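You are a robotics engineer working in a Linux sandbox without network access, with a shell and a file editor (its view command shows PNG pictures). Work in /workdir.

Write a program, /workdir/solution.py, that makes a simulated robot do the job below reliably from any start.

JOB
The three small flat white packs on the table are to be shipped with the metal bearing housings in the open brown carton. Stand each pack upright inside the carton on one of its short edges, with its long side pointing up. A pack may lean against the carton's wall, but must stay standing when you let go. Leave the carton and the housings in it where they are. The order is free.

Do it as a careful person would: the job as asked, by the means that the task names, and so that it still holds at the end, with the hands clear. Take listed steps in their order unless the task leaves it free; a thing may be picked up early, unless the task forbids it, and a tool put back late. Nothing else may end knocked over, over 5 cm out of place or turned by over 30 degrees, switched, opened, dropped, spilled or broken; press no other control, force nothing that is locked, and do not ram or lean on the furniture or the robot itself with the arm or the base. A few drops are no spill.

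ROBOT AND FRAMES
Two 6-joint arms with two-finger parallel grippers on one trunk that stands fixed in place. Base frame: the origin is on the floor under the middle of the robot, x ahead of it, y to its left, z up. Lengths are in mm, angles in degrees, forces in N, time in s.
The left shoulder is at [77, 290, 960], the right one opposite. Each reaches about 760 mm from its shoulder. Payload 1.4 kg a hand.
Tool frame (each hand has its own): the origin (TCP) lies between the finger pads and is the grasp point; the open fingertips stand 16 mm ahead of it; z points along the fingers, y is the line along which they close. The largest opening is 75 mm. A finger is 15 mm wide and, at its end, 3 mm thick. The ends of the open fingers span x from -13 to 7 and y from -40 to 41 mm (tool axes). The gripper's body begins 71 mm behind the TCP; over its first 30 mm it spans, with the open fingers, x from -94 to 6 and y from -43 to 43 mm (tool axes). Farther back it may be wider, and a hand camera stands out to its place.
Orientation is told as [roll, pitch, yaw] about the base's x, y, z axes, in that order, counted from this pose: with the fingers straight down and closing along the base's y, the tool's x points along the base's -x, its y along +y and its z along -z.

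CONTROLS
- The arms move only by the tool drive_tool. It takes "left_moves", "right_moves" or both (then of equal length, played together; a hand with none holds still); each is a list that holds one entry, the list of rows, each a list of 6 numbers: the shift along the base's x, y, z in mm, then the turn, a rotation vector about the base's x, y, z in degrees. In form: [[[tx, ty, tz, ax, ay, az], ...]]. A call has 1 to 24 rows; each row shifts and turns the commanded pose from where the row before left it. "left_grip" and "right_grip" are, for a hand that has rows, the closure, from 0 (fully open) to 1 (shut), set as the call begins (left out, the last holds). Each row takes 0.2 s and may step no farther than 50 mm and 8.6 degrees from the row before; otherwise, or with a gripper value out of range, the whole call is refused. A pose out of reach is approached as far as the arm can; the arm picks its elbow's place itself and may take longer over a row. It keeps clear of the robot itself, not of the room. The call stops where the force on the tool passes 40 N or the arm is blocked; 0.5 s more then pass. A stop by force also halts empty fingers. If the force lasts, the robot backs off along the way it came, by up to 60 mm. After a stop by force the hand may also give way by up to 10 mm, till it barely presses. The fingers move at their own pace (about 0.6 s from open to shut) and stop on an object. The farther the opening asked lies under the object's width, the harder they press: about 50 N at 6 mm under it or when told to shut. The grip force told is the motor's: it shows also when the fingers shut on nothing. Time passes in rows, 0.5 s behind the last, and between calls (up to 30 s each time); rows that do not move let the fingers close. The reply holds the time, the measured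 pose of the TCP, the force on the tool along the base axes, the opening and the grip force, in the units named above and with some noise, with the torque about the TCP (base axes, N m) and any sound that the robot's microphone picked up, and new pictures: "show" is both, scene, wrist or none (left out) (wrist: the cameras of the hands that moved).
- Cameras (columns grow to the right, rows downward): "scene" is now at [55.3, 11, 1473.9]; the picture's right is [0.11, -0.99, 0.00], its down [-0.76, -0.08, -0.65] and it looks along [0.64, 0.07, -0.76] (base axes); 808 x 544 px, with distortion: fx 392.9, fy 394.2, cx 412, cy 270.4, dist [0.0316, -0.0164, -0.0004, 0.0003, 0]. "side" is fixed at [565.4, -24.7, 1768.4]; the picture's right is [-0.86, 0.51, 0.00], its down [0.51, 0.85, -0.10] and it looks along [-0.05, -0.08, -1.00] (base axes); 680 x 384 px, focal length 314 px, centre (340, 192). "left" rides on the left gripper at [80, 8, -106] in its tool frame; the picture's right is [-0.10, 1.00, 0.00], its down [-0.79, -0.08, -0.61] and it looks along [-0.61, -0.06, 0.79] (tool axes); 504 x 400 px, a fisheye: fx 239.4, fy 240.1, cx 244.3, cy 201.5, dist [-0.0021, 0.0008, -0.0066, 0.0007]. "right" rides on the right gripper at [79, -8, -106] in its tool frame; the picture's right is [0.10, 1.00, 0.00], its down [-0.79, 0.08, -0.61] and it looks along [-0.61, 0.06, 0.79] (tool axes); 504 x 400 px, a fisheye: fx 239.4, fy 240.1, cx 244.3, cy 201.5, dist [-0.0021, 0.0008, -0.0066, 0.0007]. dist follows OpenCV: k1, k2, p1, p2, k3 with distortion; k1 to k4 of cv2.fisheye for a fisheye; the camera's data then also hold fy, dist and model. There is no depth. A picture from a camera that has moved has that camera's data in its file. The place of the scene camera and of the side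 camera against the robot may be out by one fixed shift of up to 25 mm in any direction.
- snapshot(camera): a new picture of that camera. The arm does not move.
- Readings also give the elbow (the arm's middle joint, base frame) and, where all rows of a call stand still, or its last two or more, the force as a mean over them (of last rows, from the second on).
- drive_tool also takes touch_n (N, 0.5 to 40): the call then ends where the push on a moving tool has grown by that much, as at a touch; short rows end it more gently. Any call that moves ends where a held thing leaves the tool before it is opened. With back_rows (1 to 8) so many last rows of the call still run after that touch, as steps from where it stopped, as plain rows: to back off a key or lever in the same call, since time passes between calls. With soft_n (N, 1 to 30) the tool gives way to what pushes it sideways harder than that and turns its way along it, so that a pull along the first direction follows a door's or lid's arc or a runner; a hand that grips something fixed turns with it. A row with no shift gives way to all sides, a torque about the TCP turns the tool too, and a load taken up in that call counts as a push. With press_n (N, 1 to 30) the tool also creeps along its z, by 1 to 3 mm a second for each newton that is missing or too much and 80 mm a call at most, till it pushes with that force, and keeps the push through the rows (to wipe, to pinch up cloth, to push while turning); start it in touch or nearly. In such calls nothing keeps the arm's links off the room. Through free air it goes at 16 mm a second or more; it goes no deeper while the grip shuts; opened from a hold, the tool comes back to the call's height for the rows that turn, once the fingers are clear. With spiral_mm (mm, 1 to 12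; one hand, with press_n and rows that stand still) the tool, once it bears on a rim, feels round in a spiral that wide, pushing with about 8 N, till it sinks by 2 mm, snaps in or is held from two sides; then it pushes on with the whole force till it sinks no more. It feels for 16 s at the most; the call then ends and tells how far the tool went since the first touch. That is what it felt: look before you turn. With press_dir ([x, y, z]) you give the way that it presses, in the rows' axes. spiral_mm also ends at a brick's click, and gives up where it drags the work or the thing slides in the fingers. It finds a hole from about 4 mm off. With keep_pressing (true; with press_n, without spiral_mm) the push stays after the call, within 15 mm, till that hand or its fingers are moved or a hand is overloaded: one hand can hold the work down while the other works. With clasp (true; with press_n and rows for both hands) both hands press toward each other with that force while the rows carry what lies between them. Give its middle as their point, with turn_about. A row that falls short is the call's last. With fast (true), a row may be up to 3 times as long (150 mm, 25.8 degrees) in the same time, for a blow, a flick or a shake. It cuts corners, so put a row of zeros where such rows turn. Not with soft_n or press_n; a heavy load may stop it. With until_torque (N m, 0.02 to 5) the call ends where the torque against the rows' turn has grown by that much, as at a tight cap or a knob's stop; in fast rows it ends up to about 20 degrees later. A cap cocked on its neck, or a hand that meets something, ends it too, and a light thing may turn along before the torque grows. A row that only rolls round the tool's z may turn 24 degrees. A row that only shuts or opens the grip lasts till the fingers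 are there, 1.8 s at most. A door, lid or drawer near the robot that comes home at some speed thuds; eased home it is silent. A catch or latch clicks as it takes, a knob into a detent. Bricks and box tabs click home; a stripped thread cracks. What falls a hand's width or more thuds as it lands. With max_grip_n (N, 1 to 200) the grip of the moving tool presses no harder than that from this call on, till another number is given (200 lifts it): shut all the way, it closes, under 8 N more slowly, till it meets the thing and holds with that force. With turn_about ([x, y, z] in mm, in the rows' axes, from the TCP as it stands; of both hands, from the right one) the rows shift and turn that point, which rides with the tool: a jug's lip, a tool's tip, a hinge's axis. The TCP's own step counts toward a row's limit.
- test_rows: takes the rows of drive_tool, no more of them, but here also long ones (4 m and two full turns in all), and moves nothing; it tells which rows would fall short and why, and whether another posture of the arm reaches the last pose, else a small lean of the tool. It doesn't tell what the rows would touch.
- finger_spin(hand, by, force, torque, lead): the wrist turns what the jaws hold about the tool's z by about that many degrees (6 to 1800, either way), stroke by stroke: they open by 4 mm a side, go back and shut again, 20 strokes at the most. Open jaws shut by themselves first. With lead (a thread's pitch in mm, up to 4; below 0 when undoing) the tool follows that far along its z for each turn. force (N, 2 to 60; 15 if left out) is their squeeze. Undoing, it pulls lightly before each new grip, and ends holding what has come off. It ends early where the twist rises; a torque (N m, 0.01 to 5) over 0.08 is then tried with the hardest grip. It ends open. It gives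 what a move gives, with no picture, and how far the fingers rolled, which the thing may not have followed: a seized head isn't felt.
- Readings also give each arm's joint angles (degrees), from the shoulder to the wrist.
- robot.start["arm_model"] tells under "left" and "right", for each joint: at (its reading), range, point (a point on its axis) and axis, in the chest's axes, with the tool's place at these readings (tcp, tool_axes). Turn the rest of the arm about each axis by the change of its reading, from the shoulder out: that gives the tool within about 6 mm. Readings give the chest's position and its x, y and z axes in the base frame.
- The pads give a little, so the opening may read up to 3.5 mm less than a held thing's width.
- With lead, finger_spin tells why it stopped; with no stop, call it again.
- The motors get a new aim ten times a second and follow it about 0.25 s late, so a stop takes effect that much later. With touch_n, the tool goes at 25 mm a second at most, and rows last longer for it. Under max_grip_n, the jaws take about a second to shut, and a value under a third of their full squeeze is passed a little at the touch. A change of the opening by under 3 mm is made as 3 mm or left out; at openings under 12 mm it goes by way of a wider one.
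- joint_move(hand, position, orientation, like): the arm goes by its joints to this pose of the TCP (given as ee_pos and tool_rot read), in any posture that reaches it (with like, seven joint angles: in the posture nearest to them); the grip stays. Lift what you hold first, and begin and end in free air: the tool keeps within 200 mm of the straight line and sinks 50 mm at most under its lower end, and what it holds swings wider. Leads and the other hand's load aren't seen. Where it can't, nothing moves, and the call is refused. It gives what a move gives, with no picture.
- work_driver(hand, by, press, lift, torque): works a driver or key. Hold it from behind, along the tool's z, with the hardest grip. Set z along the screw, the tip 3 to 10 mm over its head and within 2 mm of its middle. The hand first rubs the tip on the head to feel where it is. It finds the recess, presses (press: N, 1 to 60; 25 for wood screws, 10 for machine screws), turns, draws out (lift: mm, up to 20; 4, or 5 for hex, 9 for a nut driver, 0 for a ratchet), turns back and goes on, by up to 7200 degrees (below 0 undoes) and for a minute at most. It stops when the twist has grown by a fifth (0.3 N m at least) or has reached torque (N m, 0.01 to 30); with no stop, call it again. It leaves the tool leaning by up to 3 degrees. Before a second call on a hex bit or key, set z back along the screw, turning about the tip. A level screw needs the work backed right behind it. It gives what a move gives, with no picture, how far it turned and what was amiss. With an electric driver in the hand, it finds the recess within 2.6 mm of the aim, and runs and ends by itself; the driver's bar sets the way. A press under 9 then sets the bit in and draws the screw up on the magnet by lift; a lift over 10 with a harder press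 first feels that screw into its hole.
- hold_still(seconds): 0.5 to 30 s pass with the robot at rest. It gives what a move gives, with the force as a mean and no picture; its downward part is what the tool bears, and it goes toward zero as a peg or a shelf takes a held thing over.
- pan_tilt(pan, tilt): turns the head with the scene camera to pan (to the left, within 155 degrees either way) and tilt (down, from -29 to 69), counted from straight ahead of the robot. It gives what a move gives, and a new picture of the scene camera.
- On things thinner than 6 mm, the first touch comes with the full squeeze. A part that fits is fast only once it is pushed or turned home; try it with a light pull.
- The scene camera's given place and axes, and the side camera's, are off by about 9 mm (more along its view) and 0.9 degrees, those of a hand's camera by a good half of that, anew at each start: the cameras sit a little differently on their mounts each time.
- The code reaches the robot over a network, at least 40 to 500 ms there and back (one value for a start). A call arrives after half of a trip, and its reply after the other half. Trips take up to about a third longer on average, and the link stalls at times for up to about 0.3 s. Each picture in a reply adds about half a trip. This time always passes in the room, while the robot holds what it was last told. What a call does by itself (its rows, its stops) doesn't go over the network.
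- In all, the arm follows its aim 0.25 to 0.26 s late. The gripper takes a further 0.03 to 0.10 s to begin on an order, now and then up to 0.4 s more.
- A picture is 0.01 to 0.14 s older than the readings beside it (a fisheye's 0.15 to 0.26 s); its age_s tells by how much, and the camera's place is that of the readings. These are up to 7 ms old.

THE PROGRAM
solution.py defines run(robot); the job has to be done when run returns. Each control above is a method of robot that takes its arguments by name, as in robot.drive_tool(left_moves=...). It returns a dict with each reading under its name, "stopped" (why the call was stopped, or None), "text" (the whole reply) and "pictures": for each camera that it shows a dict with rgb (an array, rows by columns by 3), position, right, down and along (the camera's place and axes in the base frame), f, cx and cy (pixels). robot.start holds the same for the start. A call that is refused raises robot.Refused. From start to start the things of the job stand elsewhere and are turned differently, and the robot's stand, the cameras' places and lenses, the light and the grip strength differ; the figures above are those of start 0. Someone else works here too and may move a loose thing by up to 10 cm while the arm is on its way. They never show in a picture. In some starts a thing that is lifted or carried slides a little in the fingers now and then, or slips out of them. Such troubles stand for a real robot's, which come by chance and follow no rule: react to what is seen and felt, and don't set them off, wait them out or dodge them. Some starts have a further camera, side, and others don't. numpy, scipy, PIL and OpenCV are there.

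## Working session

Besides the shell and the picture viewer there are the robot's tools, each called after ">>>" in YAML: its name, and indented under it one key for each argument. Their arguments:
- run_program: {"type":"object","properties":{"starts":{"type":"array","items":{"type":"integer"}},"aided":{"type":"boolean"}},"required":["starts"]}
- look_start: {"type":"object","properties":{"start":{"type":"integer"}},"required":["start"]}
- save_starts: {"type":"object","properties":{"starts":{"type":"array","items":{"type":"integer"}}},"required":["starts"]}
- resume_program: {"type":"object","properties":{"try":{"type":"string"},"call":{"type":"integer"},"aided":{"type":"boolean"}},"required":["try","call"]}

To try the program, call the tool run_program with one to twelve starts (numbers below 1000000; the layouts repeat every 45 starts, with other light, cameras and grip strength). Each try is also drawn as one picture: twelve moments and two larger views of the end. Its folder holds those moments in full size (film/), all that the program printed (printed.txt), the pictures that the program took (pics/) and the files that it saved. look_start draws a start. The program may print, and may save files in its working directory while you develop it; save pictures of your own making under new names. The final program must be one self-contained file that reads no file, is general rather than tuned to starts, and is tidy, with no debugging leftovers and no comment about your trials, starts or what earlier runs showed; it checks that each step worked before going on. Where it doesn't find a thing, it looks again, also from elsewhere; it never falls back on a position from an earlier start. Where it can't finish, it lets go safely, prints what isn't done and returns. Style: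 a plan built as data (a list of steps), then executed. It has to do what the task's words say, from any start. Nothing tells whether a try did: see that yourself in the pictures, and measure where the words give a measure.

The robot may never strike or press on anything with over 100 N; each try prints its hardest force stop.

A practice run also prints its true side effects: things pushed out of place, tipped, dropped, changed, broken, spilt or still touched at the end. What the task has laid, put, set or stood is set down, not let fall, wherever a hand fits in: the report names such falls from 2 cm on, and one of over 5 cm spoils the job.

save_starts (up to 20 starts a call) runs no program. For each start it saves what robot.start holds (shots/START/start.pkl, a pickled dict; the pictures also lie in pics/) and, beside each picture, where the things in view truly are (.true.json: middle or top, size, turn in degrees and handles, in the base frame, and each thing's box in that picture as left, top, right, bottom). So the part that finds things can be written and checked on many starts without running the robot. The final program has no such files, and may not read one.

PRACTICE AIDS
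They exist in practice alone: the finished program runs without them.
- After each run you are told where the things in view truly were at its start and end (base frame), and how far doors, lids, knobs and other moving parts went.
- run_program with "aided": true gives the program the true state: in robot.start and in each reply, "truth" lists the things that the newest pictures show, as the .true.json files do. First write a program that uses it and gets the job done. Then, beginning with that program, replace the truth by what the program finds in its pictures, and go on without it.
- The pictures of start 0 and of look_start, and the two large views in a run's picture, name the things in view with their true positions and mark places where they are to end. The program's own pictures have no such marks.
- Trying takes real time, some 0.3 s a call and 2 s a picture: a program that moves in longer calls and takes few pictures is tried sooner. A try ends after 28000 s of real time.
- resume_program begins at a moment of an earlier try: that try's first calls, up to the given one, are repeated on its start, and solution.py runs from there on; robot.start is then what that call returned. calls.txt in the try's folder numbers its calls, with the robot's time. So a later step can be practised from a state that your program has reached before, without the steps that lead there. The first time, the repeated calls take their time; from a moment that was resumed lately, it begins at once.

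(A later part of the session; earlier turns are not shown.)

```bash
cd /workdir && cat lib/g_stray.py lib/h_*
```

```text
# ----------------------------------------------------------------------------- finding a pack however it has fallen

FACES = np.vstack([np.eye(3), -np.eye(3)])
EDGE_FACES = np.array([(a, b) for a, b in itertools.combinations(range(6), 2) if (a - b) % 3]).T
EDGE_RUNS = np.cross(*FACES[EDGE_FACES]) * PACK
EDGE_ENDS = np.concatenate([FACES[EDGE_FACES].sum(0) * PACK / 2 + way * EDGE_RUNS for way in (-0.5, 0.5)])
EDGE_LENGTHS = np.linalg.norm(EDGE_RUNS, axis=1)
DOT_EDGES = np.repeat(np.arange(12), np.round(EDGE_LENGTHS / 9).astype(int))
DOT_SHARES = np.concatenate([(np.arange(n, dtype=np.float32) + 0.5) / n for n in np.bincount(DOT_EDGES)])[:, None]
CORE = vector(*np.mgrid[-28:29:14, -18:19:12].reshape(2, -1), 0)
DICE = np.random.default_rng(0)


class LevelView:
    """A picture redrawn on a level plane, a pixel to the millimetre, with only the carton's inside or outside."""

    def __init__(self, view, carton, middle, inside, known):
        self.eye, self.corner = place(view.pose), np.r_[middle[:2] - 200, TABLE + 40]
        points = self.corner + vector(*np.mgrid[:400, :400][::-1], 0)
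        pixels = view.project(points)
        red, green, blue = np.moveaxis(cv2.GaussianBlur(view.rgb, (0, 0), 0.7), -1, 0)
        self.light = sample(np.log(np.maximum(1.4 * blue - 0.4 * red, 0) + 10), pixels)
        self.darkest = cv2.erode(sample(np.log(green + 10), pixels), np.ones((7, 7), np.uint8))
        self.inside = inside
        if inside:
            self.clear = self.cover(carry(carton, box_corners(CARTON / 2 - WALL - 2)[::2] * (X + Y) + CARTON * Z))
        else:
            self.clear = 1 - self.cover(carry(carton_middle(carton), box_corners(CARTON / 2 + 2)))
        self.clear *= sample(view.clear, pixels, cv2.INTER_NEAREST) * (unit(self.eye - points)[..., 2] > 0.45)
        for pack in known:
            self.clear *= 1 - self.cover(carry(pack, box_corners(PACK / 2 + (3 if inside else 15))))
        yellow = sample(view.yellow, pixels)
        patches = cv2.morphologyEx(cv2.GaussianBlur(yellow, (0, 0), 2), cv2.MORPH_TOPHAT, np.ones((35, 35), np.uint8))
        self.yellow = np.clip(25 * patches - 2, 0, 4) * (self.darkest > 3) * self.clear

    def at(self, points):
        share = (self.corner[2] - self.eye[2]) / (points[..., 2:] - self.eye[2])
        return (self.eye + (points - self.eye) * share - self.corner)[..., :2].astype(np.float32)

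    def cover(self, points):
        return cv2.fillConvexPoly(np.zeros((400, 400), np.uint8), cv2.convexHull(self.at(points).astype(np.int32)), 1)

    def evidence(self, packs, width):
        """About how many centimetres of each pack's edges show, less what speaks against it: a pack has no dark spots."""
        eye = np.einsum("nji,nj->ni", packs[:, :3, :3], self.eye - place(packs))
        facing = np.clip(8 * (eye @ FACES.T - abs(FACES) @ PACK / 2) / np.linalg.norm(eye, axis=1, keepdims=True), 0, 1)
        shade = facing * (0.6 + 0.4 * np.maximum(packs[:, 2, :3] @ FACES.T, 0))
        ends = carry(packs, EDGE_ENDS)
        start, end = np.split(self.at(ends), 2, axis=1)
        length = np.linalg.norm(end - start, axis=-1) + 1e-6
        if self.inside:
            weight = np.subtract(*shade.T[EDGE_FACES]).T * np.clip((ends[:, :12, 2] + ends[:, 12:, 2]) / 60 - TABLE / 30, 0.3, 1)
        else:
            weight = 0.4 * (np.maximum(*facing.T[EDGE_FACES]) + abs(np.subtract(*facing.T[EDGE_FACES]))).T
        weight = weight * np.minimum(length / EDGE_LENGTHS, 1)
        dots = start[:, DOT_EDGES] + (end - start)[:, DOT_EDGES] * DOT_SHARES
        across = ((end - start)[..., ::-1] * np.float32([width, -width]) / length[..., None])[:, DOT_EDGES]
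        fall = sample(self.light, dots - across) - sample(self.light, dots + across)
        weight = weight[:, DOT_EDGES] * sample(self.clear, dots, cv2.INTER_NEAREST)
        if not self.inside:
            ridge = sample(self.light, dots) - sample(self.light, dots + across) - fall / 2
            brass = sample(self.yellow, self.at(carry(packs, [(-13.5, 0, 0), (13.5, 0, 0)]))).min(1)
            return (weight * (np.tanh(12 * np.maximum(abs(fall), 2 * ridge)) - 0.7)).sum(1) + brass
        core = carry(packs, CORE)
        shown = sample(self.clear, self.at(core), cv2.INTER_NEAREST) * (core[..., 2] > TABLE + 18)
        light = sample(self.darkest, self.at(core)) * shown
        spots = (np.clip(light.max(1, keepdims=True) - light - 0.4, 0, 1) * shown).mean(1)
        return ((weight * np.tanh(4 * fall) - 0.4 * abs(weight)).sum(1)
                - 30 * spots * np.maximum(abs(unit(eye)[:, 2]), 0.5))


def resting_poses(carton, middle, span, count=60000):
    """Random poses in which a pack may have come to rest within `span` of a place in the carton or on the table."""
    inside = in_carton(carton, middle)
    yaw = np.where(DICE.random(count) < 0.5, DICE.uniform(0, 180, count), DICE.normal(DICE.choice((0, 90), count), 5))
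    lean = DICE.normal(0, DICE.choice((3, 10, 25) if inside else (1, 1, 15), (count, 1)), (count, 3))
    poses = turn(Z, yaw) @ turn(lean) @ turn(np.eye(3), (90, 90, 0))[DICE.integers(0, 3, count)]
    half = abs(poses[:, :3, :3]) @ PACK / 2
    limit = CARTON[:2] / 2 - WALL - 2 - half[:, :2] if inside else np.inf
    spot = place(inv(carton) @ shift(middle))[:2] + np.minimum(span, 1.15 * limit) * DICE.uniform(-1, 1, (count, 2))
    height = np.maximum(half[:, 2] + DICE.choice((3, 3, PLATE, 20, BOSS[1]), count), DICE.uniform(28, 38, count))
    return carton @ shift(np.c_[np.clip(spot, -limit, limit), height if inside else half[:, 2]]) @ poses


def find_stray(views, carton, housings, known, poses):
    """The likeliest pose of a pack besides the known ones, bred from the given poses, and its score."""
    def score_of(packs, width):
        corners = carry(inv(carton) @ packs, box_corners(PACK / 2))
        lowest, out = corners[..., 2].min(1), (abs(corners[..., :2]) - CARTON[:2] / 2).max(-1)
        within = (PACK / 2 - abs(np.einsum("nkj,nji->nki", solid - place(packs)[:, None], packs[:, :3, :3]))).min(-1)
        faults = [within.max(-1)] + ([2 - lowest, lowest - BOSS[1] - 1, out.max(1) + WALL - 1] if inside
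                                     else [abs(lowest) - 2, -out.min(1) - 2])
        return np.mean([level.evidence(packs, width) for level in levels], 0) - np.maximum(faults, 0).sum(0) / 2

    inside = in_carton(carton, place(poses[0]))
    levels = [LevelView(view, carton, place(poses).mean(0), inside, known) for view in views]
    boss = np.array([(0, 0, -2), (9, 0, -2), (-9, 0, -2), (0, 9, -2), (0, -9, -2), (0, 0, -14)]) + BOSS[1] * Z
    solid = np.vstack([carry(carton, boss + (x, y, 0)) for x, y in housings] + [carry(pack, CORE) for pack in known])
    poses = poses[:, None]
    for width, keep, brood, spread in ((4, 600, 15, 4), (3, 300, 25, 3), (2.2, 120, 40, 2), (1.6, 40, 80, 1.2),
                                       (1.5, 15, 150, 0.7), (1.5, 8, 150, 0.4), (1.5, 1, 1, 0)):
        parts = np.array_split(poses.reshape(-1, 4, 4), 12)
        scores = np.concatenate([score_of(part, width) for part in parts if len(part)]).reshape(poses.shape[:2])
        best = np.argsort(-scores.max(1))[:keep]
        change = DICE.normal(0, spread, (len(best), brood, 6)) * (DICE.random((len(best), brood, 6)) < 0.6)
        change[:, 0] = 0
        poses = poses[best, scores[best].argmax(1), None] @ shift(0.8 * change[..., :3]) @ turn(1.8 * change[..., 3:])
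    return poses[0, 0], scores.max()


def in_carton(carton, point):
    return (abs(place(inv(carton) @ shift(point))[:2]) < CARTON[:2] / 2).all()


# ----------------------------------------------------------------------------- choosing the moves

FINGERTIP = shift([7, 0, 16])
TAKE, LET_GO = 66.0, 59.0                # the openings at which a pack is taken, and let go in the carton
CREEP = 4.0                              # how far a pack creeps out of the pads while it is turned between them
SWAY = 10.0                              # degrees by which a pack leans off the wall while its foot slides down it
OVER_RIM = RIM - FLOOR + 17
LEAST_TILT = 26.0                        # a pack that is gripped with less tilt cannot be turned upright at once
SPOTS = shift([(0, 0, 8), (20, 0, 8), (-20, 0, 8), (0, 12, 8), (0, -12, 8)])   # where a pack may be pressed on
ALL = np.s_[:]


def sift(options, arm, way, *needs):
    """Keeps the options whose way is in reach and meets each need: stages, opening, blocks, least and ample room.

    Ways cost more if they are tight, near the joints' limits, or near poses at which a step has failed."""
    way = np.array(way)
    spare = arm.reach(way).min(0)
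    keep, cost = spare > 3.5, options.cost + np.maximum(14 - spare, 0) ** 2 / 16
    for stages, opening, blocks, least, ample in needs:
        clear = room(way[stages][:, keep], opening, blocks).min(0)
        cost[keep] += 0.7 * np.maximum(ample - clear, 0)
        keep[keep] = clear > least
    near = keep & (way[..., 0, 3].min(0) < 400)
    keep[near] = room(way[:, near], 75, TRUNK).min(0) > 18
    options, way = options[keep], way[:, keep]
    options.cost = cost[keep]
    for pose in arm.setbacks:
        apart = np.maximum(distance(way, pose), distance(way @ arm.lens, pose @ arm.lens)).min(0)
        options.cost = options.cost + 8 * np.maximum(1 - apart / 80, 0)
    return options


def way_to(tool):
    """From hovering to a tool pose at the table."""
    return [shift(up * Z) @ tool @ shift(-back * Z) for up, back in ((50, 45), (18, 40), (10, 18), (0, 0))]


def grip_way(pack, o):
    """From hovering to the grip across the pack's width, near one end."""
    return way_to(pack @ turn(Z, o.end) @ shift(PINCH + CREEP * X) @ turn(X, o.lean) @ turn(Y, -o.tilt) @ DOWN @ inv(PAD))


def grips(options, arm, pack_of, blocks, tilts, leans=(0,)):
    """The options with a grip added. The more the tool is tilted, the less the pack has to swing later."""
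    o = options.times(end=(0, 180), tilt=tilts, lean=leans)
    o.cost = o.cost + np.where(o.tilt < LEAST_TILT, 24 - o.tilt / 6, ((44 - o.tilt) / 8) ** 2) + abs(o.lean) / 2
    way = grip_way(pack_of(o), o)
    return sift(o, arm, way + [shift(30 * Z) @ way[-1]], (np.s_[:1], 75, blocks, 12, 18), (np.s_[1:], TAKE, blocks, 5, 13))


def plan_grip(arm, pack, blocks):
    return grips(choices(), arm, lambda o: pack, blocks, np.arange(0, 49, 4), (-4, 0, 4)).cheapest()


def drag_way(arm, pack, move, o):
    """From hovering to the shut fingers' tips on the pack, along the move and up again."""
    tool = turn(Z, bearing(arm.hand, pack) + o.aside) @ turn(Y, -o.tilt) @ turn(Z, o.roll) @ DOWN
    return [put(tool, FINGERTIP, shift(share * move + up * Z) @ pack @ SPOTS[o.spot])
            for share, up in ((0, 45), (0, 0), (0.25, 0), (0.5, 0), (0.75, 0), (1, 0), (1, 45))]


def presses(arm, pack, blocks):
    """The ways in which an arm can set its fingertips on a pack: on their ends, or on the side of one."""
    o = choices(aside=range(-45, 46, 15), tilt=range(4, 71, 3), roll=range(-105, 106, 15), spot=range(len(SPOTS)))
    o.cost = (o.tilt / 20) ** 2 + abs(o.roll) / 60 + abs(o.aside) / 30 + 3 * (o.spot > 0)
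    o = o[(o.tilt < 35) | (abs(o.roll) >= 75)]
    o = sift(o, arm, drag_way(arm, pack, 0 * X, o)[:2], (np.s_[1:], 0, [TABLE_BLOCK], 12.5, 0), (ALL, 0, blocks, 5, 18))
    return o.cheapest_of(o.aside * 100 + o.tilt, 4)


def plan_drag(arm, pressers, pack, blocks, table):
    """A move that draws the pack to where the arm can grip it, and a way for an arm to press on it meanwhile."""
    def move_of(o):
        return place(turn(Z, o.toward) @ shift(vector(o.length, 0, 0)))

    o = choices(length=np.arange(20, 361, 20), toward=np.arange(0, 360, 15))
    o.cost = 7 + o.length / 30
    sweep = np.array([shift(share * move_of(o)) @ pack for share in np.linspace(0.1, 1, 10)])
    least = min(pack_room(pack, blocks), 14)
    o = o[(pack_room(sweep, blocks).min(0) > least - 1) & (table.margin(sweep[-1]) > min(table.margin(pack), 45) - 1)]
    o = grips(o, arm, lambda o: shift(move_of(o)) @ pack, blocks, (8, 28, 36, 44))
    starts = [(presser, presses(presser, pack, blocks)) for presser in pressers]
    for target in o.cheapest_of(o.length * 360 + o.toward).in_order()[:25]:
        for presser, press in starts:
            press = sift(press, presser, drag_way(presser, pack, move_of(target), press)[2:], (ALL, 0, blocks, 9, 14))
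            if len(press):
                return types.SimpleNamespace(cost=target.cost, move=move_of(target), grip=target, arm=presser,
                                             press=press.cheapest())
    return None


def plan_handover(giver, taker, blocks, table):
    """A place on the table at which one arm can lay a pack down and an arm can grip it well."""
    def pack_of(o):
        return on_table(o.x, o.y, o.yaw, PACK[2] / 2)

    o = choices(x=np.arange(280, 700, 30), y=np.arange(-600, 601, 30), yaw=np.arange(0, 360, 15))
    o = o[table.margin(pack_of(o)) > 60]
    o = o[pack_room(pack_of(o), blocks) > 25]
    way = lay_way(giver.held, pack_of(o))
    o = sift(o, giver, way + way_to(way[-1])[:2], (ALL, 75, blocks, 16, 0))
    o.cost = o.cost + np.maximum(100 - table.margin(pack_of(o)), 0) / 20
    best = grips(o, taker, pack_of, blocks, (28, 36, 44)).cheapest()
    return best and types.SimpleNamespace(cost=best.cost, pack=pack_of(best))


def lay_way(held, pack):
    """From hovering to laying a held pack at a pose. One that hangs steeply is turned flat about its heel,
    and one that is held by its thickness is leaned over so far that it settles flat."""
    if abs(held[1, 2]) > 0.5:
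        pack = pack @ shift(17 * Z) @ turn(X, 55)
    rest = min(swing_of(held) - 42, 0)
    tool = pack @ inv(swung(held, rest))
    way = [put(tool, swung(held, share * rest) @ HEEL, pack @ HEEL) for share in (0, 0.33, 0.67, 1)]
    return [shift(35 * Z) @ way[0]] + way


def pivot_way(carton, held, swing, o):
    """Leads the pack's foot against the outside of a wall, till the pack has turned to `swing` between the pads.

    The foot rises a little all the while, so that the wall never pushes along the pack."""
    frame = wall_frame(carton, o.wall, o.along) @ shift([-WALL, 0, RIM - FLOOR]) @ turn(X, o.tip)
    way = []
    for share, clear, depth in ((0, 28, 20), (0, 10, 42), (0, 0, 42), (0.25, 0, 36), (0.5, 0, 31), (0.75, -1, 27),
                                (1, -4, 25), (1, 14, 20), (1, 22, -20)):
        tilt = (1 - share) * o.tilt + share * (o.extra - swing)
        part = swung(held, share * (swing_of(held) - swing)) @ TOE
        way.append(put(frame @ turn(Y, -tilt) @ DOWN, part, frame @ shift([-clear, 0, -depth])))
    return way


def plan_pivot(arm, carton, held, swing, blocks, table):
    o = choices(wall=range(4), along=np.arange(-72, 73, 24), tip=np.arange(-48, 49, 12), tilt=np.arange(-24, 61, 8),
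                extra=(0, 12, 24))
    rise = swing_of(held) + o.tilt
    o.cost = (np.maximum(rise - 40, 0) / 10) ** 2 + (o.tip / 24) ** 2 + o.extra / 10 + abs(o.along) / 72
    o = o[((o.wall % 2 == 1) | (abs(o.along) < 30)) & (rise < 78) & (rise >= o.extra) & (o.extra - swing < 62)]
    o = o[arm.reach(pivot_way(carton, held, swing, o)[-1]) > 3.5]
    way = pivot_way(carton, held, swing, o)
    o.cost = o.cost + abs(arm.angles(way[0])[..., 5]) / 60 + np.clip(80 - table.margin(way[0] @ held), 0, 80) / 16
    others = blocks + [TABLE_BLOCK]
    o = sift(o, arm, way, (np.s_[::2], 50, [carton_block(carton)], 7, 0), (np.s_[::4], 50, others, 16, 22))
    return o[pack_room(np.array(pivot_way(carton, held, swing, o))[:2] @ held, others).min(0) > 12].cheapest()


def slot_swing(o):
    """The swing at which the pack ends leaning off the wall by `rest` while the tool leans toward it by `lean`."""
    return -o.lean - o.rest


def slot_pose(arm, carton, o, held, off, up, sway=0):
    """The tool, with the pack's heel `off` from the wall and its lowest corner `up` over the floor."""
    up = np.maximum(up, o.drop)
    frame, tip, rise = wall_frame(carton, o.wall, o.along), np.radians(o.tip), up - o.drop
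    outward = np.cross(unit(place(frame) - shoulder(arm.hand)), Z)
    tool = turn(outward, o.arch * rise / (OVER_RIM - o.drop)) @ frame @ turn(X, o.tip) @ turn(Y, sway - o.lean) @ DOWN
    side = -PACK[1] / 2 * np.sign(tip) * (1 - np.cos(tip)) - o.slope * rise * np.tan(tip)
    return put(tool, held @ HEEL, frame @ shift(vector(off, side, up + PACK[1] / 2 * abs(np.sin(tip)))))


def slot_way(arm, carton, o, held):
    """Over the rim, down with the foot along the wall into the gap beside the housings, upright, to the floor, out.

    The way out starts straight up, so that a pack which was held on a corner settles back on its edge."""
    sway = np.maximum(SWAY - o.rest, 0)
    off = np.maximum(5.5 - o.rest / 4 - o.drop / 4, 0)
    stages = ((o.inward, OVER_RIM, sway), (0.7 * o.inward, 100, sway), (0.4 * o.inward, 75, sway), (3, 52, sway),
              (o.drop / 9 - 4, 34, sway), (o.drop / 12 - 3, 9, sway), (off, 9, 0), (off, 0, 0))
    way = [slot_pose(arm, carton, o, held, *stage) for stage in stages]
    frame = wall_frame(carton, o.wall, o.along)
    return way + [frame @ shift(vector(-22 * np.tan(np.radians(o.lean)), o.tip / 4, 22)) @ inv(frame) @ way[-1]]


def walls_of(carton):
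    return [Block(carton_middle(carton), CARTON / 2 + [20, 20, 0], 0.0, WALL + 20)]


def find_slots(arm, carton, press):
    """For each place along the walls, the gentlest way for the arm to stand a pack there."""
    def way_of(o):
        return np.array(slot_way(arm, carton, o, held_at(slot_swing(o))))

    walls = walls_of(carton)
    o = choices(wall=range(4), along=np.arange(-72, 73, 6), tip=np.arange(-30, 31, 6), lean=np.arange(-4, 37, 2),
                rest=(3, 7, 11, 16, 21), drop=(0, 9, 16, 26, 35))
    o.cost = (o.tip / 10) ** 2 + ((o.lean - 6) / 12) ** 2 + ((o.rest - 3) / 4) ** 2 + (o.drop / 7) ** 2
    o.cost = o.cost + (abs(o.tip) > 26) * (4 + o.drop / 2)
    o = o[((o.wall % 2 == 1) | (abs(o.along) < 40)) & (slot_swing(o) < 0)].times(arch=(0,), slope=(0,), inward=(0,))
    o = o[arm.reach(slot_pose(arm, carton, o, held_at(slot_swing(o)), 0, o.drop)) > 3.5]
    o = o.cheapest_of(o.wall * 1000 + o.along, 800)
    o = sift(o, arm, way_of(o)[5:], (np.s_[2:3], LET_GO, walls, 2, 0), (np.s_[:1], 50, walls, 0, 0),
             (np.s_[2:], LET_GO, press + [TABLE_BLOCK], 8, 18))
    o = o.cheapest_of(o.wall * 1000 + o.along, 20).times(arch=(0, 10, 20, 30, 40), slope=(0, 0.5, 1), inward=(14, 28))
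    o.cost = o.cost + o.arch / 40 + o.inward / 100
    o = o[arm.reach(way_of(o)).min(0) > 3.5]
    o = o.cheapest_of(o.wall * 1000 + o.along, 60)
    way = way_of(o)
    clear = np.minimum(room(way[:5], 50, walls + press).min(0) + 2, pack_room(way[:3] @ held_at(slot_swing(o)), walls).min(0))
    o.cost = o.cost + np.maximum(10 - clear, 0) / 4 + 3 * np.maximum(4 - clear, 0)
    o = o[clear > 2]
    return o.cheapest_of(o.wall * 1000 + o.along).times(hand=(arm.hand,))


def slot_gap(slots, housings):
    """The width of the free floor along the wall at each slot, as far as the housings have been seen."""
    width = np.full(len(slots), 20.0)
    frames = inv(wall_frame(np.eye(4), slots.wall, slots.along))
    for x, y in housings:
        corners = carry(frames, box_corners(HOUSING / 2) + [x, y, 0])
        beside = (corners[..., 1].min(-1) < PACK[1] / 2 + 2) & (corners[..., 1].max(-1) > -PACK[1] / 2 - 2)
        width = np.where(beside, np.minimum(width, corners[..., 0].min(-1)), width)
    return width


def slots_fit(arms, carton, slots, packs):
    """Which slots stay open beside each of the standing packs."""
    held = held_at(slot_swing(slots))
    ways = np.array([slot_way(arms[hand], carton, slots, held) for hand in SIDE])
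    way = np.where((slots.hand == "left")[:, None, None], *ways)
    carried = np.concatenate([way[[3, 7]] @ held, [standing_pose(carton, slots)]])
    return np.array([(room(way[7], LET_GO, [pack_block(pack)]) > 7) & (room(way[3], 50, [pack_block(pack)]) > 7)
                     & (pack_room(carried, [pack_block(pack)]).min(0) > 8) for pack in packs], bool).reshape(len(packs), len(slots))


def assign(slots, fits, orders):
    """The best of the orders, with a slot for each of its packs.

    An order lists, for each pack, what it costs either hand to get hold of it."""
    best = (np.inf, None, [])
    for name, costs in orders.items():
        picks = np.ix_(*[np.arange(len(slots))] * len(costs))
        total = sum((slots.cost + (1.2 - 0.1 * n) * np.where(slots.hand == "left", *cost))[i]
                    for n, (cost, i) in enumerate(zip(costs, picks)))
        total = total + sum(300.0 * ~fits[i, j] for i, j in itertools.combinations(picks, 2))
        if total.size and total.min() < best[0]:
            best = (total.min(), name, [slots[[i]].cheapest() for i in np.unravel_index(total.argmin(), total.shape)])
    return best[1:]


def fishing_grip(o):
    """A grip across the width or, on edge, the thickness of a pack, in a frame whose y runs between the gripped faces."""
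    grip = shift(vector(o.along, 0, np.where(o.face % 180, PACK[1] / 2 - 8, 3))) @ turn(Z, o.twist)
    return grip @ turn(X, o.lean) @ turn(Y, -o.tilt) @ DOWN @ inv(PAD)


def fishing_way(arm, pack, top, o):
    """From a height down to a grip on a pack that lies anyhow."""
    grip = pack @ turn(X, o.face) @ turn(Z, o.end) @ fishing_grip(o)
    up = unit(Z - grip[..., 2:3, 1] * grip[..., :3, 1])
    outward = np.cross(unit(place(pack) - shoulder(arm.hand)), Z)
    return [put(turn(outward, share ** 2 * o.arch) @ grip, PAD, shift(share * (top - pack[2, 3]) * Z + 22 * up) @ grip @ PAD)
            for share in np.linspace(1, 0, 7)] + [grip]


def plan_fishing(arm, pack, top, blocks, walls):
    """The best grip on a pack that lies anyhow. Fingers that come down askew turn the pack as they close."""
    o = choices(face=(0, 90, 180, 270), end=(0, 180), tilt=np.arange(-16, 129, 8), lean=(-14, 0, 14),
                twist=(-24, -12, 0, 12, 24), along=(-23, -11, 0, 11), arch=(0,))
    steep = -fishing_way(arm, pack, top, o)[-1][:, 2, 2]
    o.cost = 8 * (1 - steep) + abs(o.lean) / 6 + (o.twist / 10) ** 2 + abs(o.tilt - 30) / 60
    o = o[(steep > 0.6) & ((o.tilt <= 48) | (o.face % 180 == 0) & (o.along < -20))]
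    o = o[arm.reach(fishing_way(arm, pack, top, o)[-1]) > 3.5]
    plans = []
    for opening, extra, fitting in ((72, 0, o), (64, 2, o[(o.face % 180 == 0) & (o.twist == 0)]),
                                    (34, 2, o[(o.face % 180 > 0) & (abs(o.twist) < 20)])):
        grip = fishing_way(arm, pack, top, fitting)[-1]
        some = fitting[np.minimum(room(grip, opening, blocks), room(grip, 0.6 * opening, blocks)) > -2].times(arch=(0, 20, 40))
        some.cost = some.cost + extra + some.arch / 30
        some = sift(some, arm, fishing_way(arm, pack, top, some), (np.s_[-1:], opening, blocks, -2, 6),
                    (np.s_[:-1], opening, blocks, -2, 6)).times(opening=(opening,))
        way = np.array(fishing_way(arm, pack, top, some))
        plans += some[pack_room(way[:5] @ inv(way[-1]) @ pack, walls).min(0) > min(pack_room(pack, walls), 0) - 2].in_order()[:1]
    return min(plans, key=lambda plan: plan.cost, default=None)


def nudge_way(pack, move, top, o):
    """Sets the shut fingers' tips on a pack's upper side and draws it along."""
    upper = abs(pack[2, :3]).argmax()
    crown = place(pack) + pack[:3, upper] * np.sign(pack[2, upper]) * PACK[upper] / 2
    crown = crown + np.multiply.outer(o.ahead, unit(move)) + np.multiply.outer(o.aside, np.cross(Z, unit(move)))
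    tool, high = turn(Z, o.yaw) @ turn(Y, -o.tilt) @ turn(X, o.lean) @ DOWN, top - pack[2, 3] - 15
    return [put(tool, shift(16 * Z), shift(crown + share * move + up * Z))
            for share, up in ((0.4, high), (0.25, 0.7 * high), (0.1, 0.4 * high), (0, 10), (0, 0), (1, 0), (1, 25),
                              (0.7, 0.7 * high), (0.4, high))]


def plan_nudge(arm, pack, move, top, blocks):
    """A way to draw a flat pack along, or to tip one over that is on edge; that one is best taken from behind."""
    ahead = (0, 8, 16) if lies_flat(pack) else (-6, -2, 2, 6)
    o = choices(yaw=np.arange(0, 360, 15), tilt=np.arange(-8, 45, 4), lean=np.arange(-30, 31, 10), ahead=ahead,
                aside=(-15, 0, 15))
    o.cost = (o.tilt / 20) ** 2 + (o.lean / 20) ** 2 + (o.ahead - ahead[0]) / 2 + abs(o.aside) / 5
    o = o[arm.reach(nudge_way(pack, move, top, o)[4]) > 3.5]
    return sift(o, arm, nudge_way(pack, move, top, o), (ALL, 0, blocks, -2, 2)).cheapest()


def lies_flat(pack):
    return abs(pack[2, 2]) > 0.75


def plan_view(arm, carton, points, blocks, away_from=(), facing=Z):
    """A tool pose well above the things from which the camera sees most of the points, from near."""
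    middle = shift([*np.mean(points, axis=0)[:2], TABLE])
    o = choices(out=np.arange(-210, 91, 30), aside=(-100, -50, 0, 50, 100), up=(250, 290, 330, 370),
                tilt=range(0, 49, 12), lean=(-16, 0, 16), roll=(-90, -45, 0, 45, 90))
    frame = middle @ turn(Z, bearing(arm.hand, middle))
    o.tool = put(frame @ turn(Y, -o.tilt) @ turn(X, o.lean) @ turn(Z, o.roll) @ DOWN, arm.mount(),
                 frame @ shift(vector(o.out, o.aside, o.up)))
    o.cost = o.up / 100 + abs(o.roll) / 180 + abs(o.lean) / 32 + np.hypot(o.out, o.aside) / 200
    o = o[o.tool[:, 2, 3] > RIM + 45]
    o = sift(o, arm, [o.tool], (ALL, 75, blocks, 45, 0))
    if arm.held is not None:
        o = o[pack_room(o.tool @ arm.held, blocks) > 35]
    if not len(o):
        raise Trouble(f"the {arm.hand} hand's camera cannot get near enough")
    cameras = o.tool @ arm.mount()
    sight = unit(np.mean(points, axis=0) - place(cameras))
    o.cost = o.cost - 20 * shows(arm.view, cameras, carton, points).mean(-1) - 10 * np.minimum(-sight @ facing, 0.4)
    o.cost = o.cost + 20 * np.maximum(0.85 - (sight * cameras[:, :3, 2]).sum(-1), 0)
    for pose in away_from:
        o.cost = o.cost + np.maximum(70 - distance(o.tool, pose), 0) / 5
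    return o.cheapest().tool


def lifted(arm, pose, asides):
    """Joint angles for a pose and for poses above it, with the arm more or less drawn in and swung aside."""
    o = choices(aside=asides, up=(0, 22, 50, 90, 140, 200), back=(0, -45, 50, 110))
    poses = shift(carry(turn(Z, bearing(arm.hand, pose)), vector(-o.back, o.aside, o.up))) @ pose
    return np.vstack([arm.angles(pose), np.clip(arm.angles(poses[1:]), LIMITS[0] + 12, LIMITS[1] - 12)])


def plan_travel(arm, goal, blocks, table):
    """Poses on the way to a goal in free air.

    The arm lifts at either end, as far as it takes to keep well clear, and carries a pack low over the table if it can."""
    def leg(a, b):
        way = tool_pose(arm.hand, np.linspace(a, b, 2 + int(abs(b - a).max() / 2.5)))
        clear = np.minimum(room(way, arm.opening, blocks), room(way, arm.opening, TRUNK) + 6)
        astray = 0
        if arm.held is not None:
            packs = way @ arm.held
            clear = np.minimum(clear, 1.5 * pack_room(packs, blocks))
            astray = np.mean(3 * (table.margin(packs) < 40) + np.maximum(packs[:, 2, 3] - RIM - 60, 0) / 40)
        tightness = np.maximum(36 - np.minimum(clear[1:], clear[:-1]), 0) ** 3 / 400
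        return abs(b - a).max() * (1 + astray + tightness.mean()), clear.min()

    for asides in ((0,), (0, -60, 60, -140, 140)):
        firsts, lasts = lifted(arm, arm.tool(), asides), lifted(arm, goal, asides)
        ups, downs = [leg(firsts[0], q) for q in firsts], [leg(q, lasts[0]) for q in lasts]
        least = min(14, ups[0][1] - 3, downs[0][1] - 3)
        pairs = itertools.product(*([i for i, (_, clear) in enumerate(legs) if clear > least] for legs in (ups, downs)))
        best, way = np.inf, None
        for ends, i, j in sorted((ups[i][0] + downs[j][0], i, j) for i, j in pairs)[:1500]:
            if ends + abs(firsts[i] - lasts[j]).max() < best:
                cost, clear = leg(firsts[i], lasts[j])
                if ends + cost < best and clear > least:
                    best, way = ends + cost, [tool_pose(arm.hand, q) for q, n in ((firsts[i], i), (lasts[j], j)) if n]
        if way is not None:
            return way + [goal]
    arm.fail("has no clear way", goal)
```

```bash
cd /workdir && sed -n 1,290p lib/i_*
```

```text
# ----------------------------------------------------------------------------- the steps of the job

PACKS = 3
IN_HAND, STRAY = PACKS, PACKS + 1        # the numbers of a pack that is held, and of one that has fallen badly
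LIGHT_GRIP, FIRM_GRIP = 5.0, 9.0         # N; in the light one a pack can turn between the pads
HOME = {hand: shift([260, 450 * side, 1000]) @ DOWN for hand, side in SIDE.items()}


class Job:
    """What is known of the table, and the steps that work on it. A step raises Trouble unless it has worked."""

    def __init__(self, robot):
        self.belief = Belief()
        self.head = Head(robot, self.belief)
        self.arms = {hand: Arm(robot, hand, self.belief) for hand in SIDE}
        self.lying = {}                  # poses of the packs on the table, by number
        self.standing = []               # the slots in which packs have been stood
        self.stray = None                # the pose of a pack that neither lies flat on the table nor stands
        self.leads = []                  # the last places at which a pack was lost, each with the arm that lost it
        self.sightings = []              # views of the place that is being searched, each with the carton's pose
        self.tries_left = collections.Counter(searching=3, fishing=12)
        self.housings = []
        self.mistakes = []               # what looked like a pack from afar, and not from near
        self.vain_moves = []             # ways in which the stray pack could not be drawn
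        self.rolls = []
        self.table = None
        self.press = []                  # blocks that cover the press at the back of the table

    @property
    def carton(self):
        return carton_pose(self.belief)

    def loose_things(self, *but):
        packs = [pack_block(pack) for number, pack in self.lying.items() if number not in but]
        packs += [] if self.stray is None or STRAY in but else [pack_block(self.stray)]
        return packs + [Block(on_table(*middle, 0, 24), 24 * Z, radius) for middle, radius in self.rolls]

    def beside_carton(self, *but):
        return self.loose_things(*but) + self.press

    def blocks(self, *but):
        return self.beside_carton(*but) + ([] if self.table is None else [carton_block(self.carton)])

    def loaded(self):
        """The arm that holds a pack, if any."""
        return next((arm for arm in self.arms.values() if arm.held is not None), None)

    def upright(self):
        return sum(slot.checked for slot in self.standing)

    def hide_carton(self, view):
        view.hide(carry(carton_middle(self.carton), filled(box_corners(CARTON / 2))), 2)

    # ---- moving about

    def travel(self, arm, goal):
        for _ in range(2):
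            arm.way_out = []
            arm.swing(*plan_travel(arm, goal, self.blocks() + [TABLE_BLOCK], self.table))
            if distance(arm.tool(), goal) < 20:
                arm.settle(goal, within=6)
                return
            arm.anchor()
        arm.fail("did not get where it should", goal)

    def back_out(self, arm):
        way, arm.way_out = arm.way_out, []
        if way:
            arm.glide(*way)

    def park(self, arm):
        self.back_out(arm)
        if arm.held is None and distance(arm.tool(), HOME[arm.hand]) > 60:
            self.travel(arm, HOME[arm.hand])

    def make_way(self, arm):
        self.park(self.arms[OTHER[arm.hand]])

    # ---- looking

    def missing(self):
        """How many packs are neither standing, nor held, nor surely seen on the table."""
        known = [slot for slot in self.standing if slot.found] + [p for p in self.lying.values() if not self.doubts(p)]
        return PACKS - len(known) - bool(self.loaded()) - (self.stray is not None)

    def keep_likeliest(self, cards):
        self.lying = {}
        self.lying = dict(enumerate(sorted(cards, key=self.doubts)[:max(self.missing(), 0)]))

    def note_packs(self, view):
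        """Adds the packs that a picture shows on the table."""
        self.hide_carton(view)
        cards = list(self.lying.values())
        for card in find_cards(view):
            if within_reach(place(card)) and all(distance(card, other) > 45 for other in cards):
                cards.append(card)
        self.keep_likeliest(cards)

    def survey(self):
        """Finds the carton, the packs and what else is on the table, with the head turned several ways if need be."""
        for arm in self.arms.values():
            self.park(arm)
        if self.loaded():
            self.belief.loosen("carton", [30, 30, 8])
            self.measure_carton(self.loaded(), 110)
            return
        self.lying, view = {}, None
        for gaze in ((), (0, 55), (-25, 52), (25, 52), (0, 42)):
            picture = self.head.look(*gaze)
            if self.place_carton(picture):
                view = picture
                self.note_packs(view)
                if not self.missing():
                    break
        if view is None:
            raise Trouble("the carton is not to be seen")
        self.rolls = find_rolls(view)
        if not self.standing:
            self.table = Table(view, self.footprints())
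            self.press = press_blocks(self.table.front @ shift(PRESS_BACK * X))

    def footprints(self):
        blocks = self.loose_things() + [carton_block(self.carton)]
        return np.vstack([carry(block.pose, box_corners(block.half + block.rounding / 2)) for block in blocks])

    def search_lost(self):
        """Notes where a pack was lost, and looks into the carton at once if it was over that."""
        self.stray = None
        for arm in self.arms.values():
            self.back_out(arm)
            if arm.lost is not None:
                self.leads, arm.lost = [(arm, arm.lost), *self.leads[:2]], None
                if in_carton(self.carton, self.leads[0][1]) and not self.loaded():
                    self.search_at(*self.leads[0])

    def search(self):
        """Looks with the hands' cameras for the packs that the head has not seen, first where one was lost."""
        def wanted():
            return self.missing() > 0 and not self.loaded() and self.stray is None

        arms = sorted(self.arms.values(), key=lambda arm: -SIDE[arm.hand] * self.carton[1, 3])
        places = [(arm, place(self.carton) + [x, y * SIDE[arm.hand], 0])
                  for x, y in ((0, 0), (-170, 90), (0, 210), (150, 90)) for arm in arms]
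        doubted = [(self.arms["left" if pack[1, 3] > 0 else "right"], place(pack))
                   for pack in self.lying.values() if self.doubts(pack)]
        for arm, middle in self.leads[:1] + doubted + self.leads[1:] + places:
            if wanted():
                with contextlib.suppress(Trouble):
                    self.search_at(arm, middle)
        self.tries_left["searching"] -= wanted()

    def search_at(self, arm, middle):
        """Looks for one more pack, however it lies, in the carton or about a place on the table.

        The longer the search has been in vain, the fainter a likeness is taken up."""
        self.make_way(arm)
        arm.open_to(75)
        self.sightings, tried, least = [], [], 1.6 + 0.6 * self.tries_left["searching"]
        if in_carton(self.carton, middle):
            middle = place(self.carton)
            areas = [(carry(wall_frame(self.carton, wall, 0), vector(*np.mgrid[8:50:20, -1:1.1:0.25].reshape(2, -1), 40)
                            * [1, 90 if wall % 2 else 55, 1]), wall_frame(self.carton, wall, 0)[:3, 0]) for wall in range(4)]
        else:
            areas = [(vector(*np.mgrid[-90:91:30, -90:91:30].reshape(2, -1), TABLE + 20) + middle * (X + Y), Z)] * 2
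        for points, facing in areas:
            self.look_into_carton(arm, points, tried, facing)
            tried.append(arm.tool())
        pack, score = self.best_stray(middle, 120)
        if score < least - 1.6:
            return
        self.sightings, tried = self.sightings[-1:], []
        inward = np.sign(pack[:3, 2] @ (place(self.carton) - place(pack))) * pack[:3, 2]
        for facing in (Z, inward, -inward):
            self.look_into_carton(arm, carry(pack, box_corners(PACK / 2)), tried, facing)
            tried.append(arm.tool())
        pack, score = self.best_stray(place(pack), 25)
        if score > least:
            self.note_stray(arm, pack)

    def best_stray(self, middle, span):
        """The likeliest pose for a further pack within `span` of a place, in the views taken, and its score."""
        views = [copy.copy(view) for view, _ in self.sightings]
        for view, (_, carton) in zip(views, self.sightings):
            view.pose = self.carton @ inv(carton) @ view.pose
        known = [standing_pose(self.carton, slot, slot.out) for slot in self.standing if slot.found]
        known += [pack for pack in self.lying.values() if not self.doubts(pack)]
        poses = resting_poses(self.carton, middle, span)
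        if not in_carton(self.carton, middle):
            clear = np.min([gap(poses, [0 * X], block)[:, 0] for block in self.blocks(*self.lying, STRAY)], axis=0)
            poses = poses[(clear > 5) & (self.table.margin(poses) > -30)]
        if not len(poses):
            raise Trouble("no pack can lie there")
        return find_stray(views, self.carton, self.housing_places(), known, poses)

    def housing_places(self):
        return self.housings if len(self.housings) else [(x, y) for x in (-62, 0, 62) for y in (-28, 28)]

    def note_stray(self, arm, pack):
        inside = in_carton(self.carton, place(pack))
        stands = inside and as_standing(self.carton, pack)
        cards = [card for card in self.lying.values() if distance(card, pack) > 45]
        if inside:
            self.standing = [slot for slot in self.standing if slot.found]
        if stands:
            wall, along, out = stands
            self.standing.append(types.SimpleNamespace(hand=arm.hand, wall=wall, along=along, out=out, found=True,
                                                       checked=False))
        elif not inside and abs(pack[2, 2]) > 0.96:
            cards.append(on_table(*place(pack)[:2], heading(pack), PACK[2] / 2))
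            self.mistakes = [card for card in self.mistakes if distance(card, pack) > 45]
        else:
            self.lying, self.stray, arm.lost = dict(enumerate(cards)), pack, place(pack)
            return
        self.keep_likeliest(cards)

    def doubts(self, card):
        """How many reasons there are to think that a white patch is no pack."""
        return sum(distance(card, other) < 35 for other in self.mistakes) + (distance(card, self.carton) > 450)

    def place_carton(self, view):
        if "carton" in self.belief.slots and see_carton(self.head, view):
            return True
        carton = find_carton(view)
        if carton is None:
            return False
        known = heading(self.carton) if "carton" in self.belief.slots else 0.0
        self.belief.start("carton", [*place(carton)[:2], known + (heading(carton) - known + 90) % 180 - 90], [30, 30, 5])
        see_carton(self.head, view, 14)
        return True

    def measure_carton(self, arm, radius):
        """Measures the carton from two places, and returns the poses from which it has looked."""
        outline = carry(carton_middle(self.carton), filled(box_corners(CARTON / 2)[1::2], 3))
        seen, tried = 0, []
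        while seen < 2 and len(tried) < 5:
            blocks = [carton_block(shift(25 * Z) @ self.carton), *self.press]
            tried.append(plan_view(arm, self.carton, outline, blocks, tried))
            self.travel(arm, tried[-1])
            seen += see_carton(arm, arm.look(), 25 if seen else radius) > 0
        if not seen:
            raise Trouble(f"the {arm.hand} hand's camera does not find the carton")
        return tried

    def orient(self, arm):
        """Learns from the carton how far the arm is from its readings, and where the housings lie."""
        if arm.oriented:
            return
        self.make_way(arm)
        arm.knows_tips = see_fingertips(arm)
        tried = self.measure_carton(arm, 70)
        arm.oriented = True
        floor = carry(self.carton, vector(*np.mgrid[-95:96:19, -55:56:22].reshape(2, -1), PLATE))
        if not len(self.housings):
            self.housings = find_housings(self.look_into_carton(arm, floor, tried), self.carton)

    def look_into_carton(self, arm, points, away_from=(), facing=Z):
        self.travel(arm, plan_view(arm, self.carton, points, self.blocks(), away_from, facing))
        return self.add_sighting(arm)

    def add_sighting(self, arm):
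        view = arm.look()
        self.sight_carton(arm, view)
        self.sightings.append((view, self.carton))
        return view

    def sight_carton(self, arm, view):
        """Measures the carton, searching farther and farther for it, and tells whether it is seen."""
        if see_carton(arm, view) or see_carton(arm, view, 20):
            return True
        self.belief.loosen("carton", [15, 15, 4])
        return see_carton(arm, view, 50) > 0

    def mistake(self, arm, number, how, pose=None):
        """Ends a step on a pack that does not seem to lie as it was thought to."""
        self.mistakes.append(self.lying[number])
        arm.fail(how, pose)

    def sight_pack(self, arm, number, radius):
        """Measures a lying pack from the hand's camera; it has to be within `radius` of where it is expected."""
        view = arm.look()
        self.hide_carton(view)
        if not see_pack(arm, view, radius):
            self.mistake(arm, number, "does not see the pack where it was")
        self.lying[number] = pack_pose(self.belief)
        return self.lying[number]

    def approach(self, arm, number, hover):
        """Goes to a pose over a pack, and measures the pack and, if need be, the fingertips."""
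```

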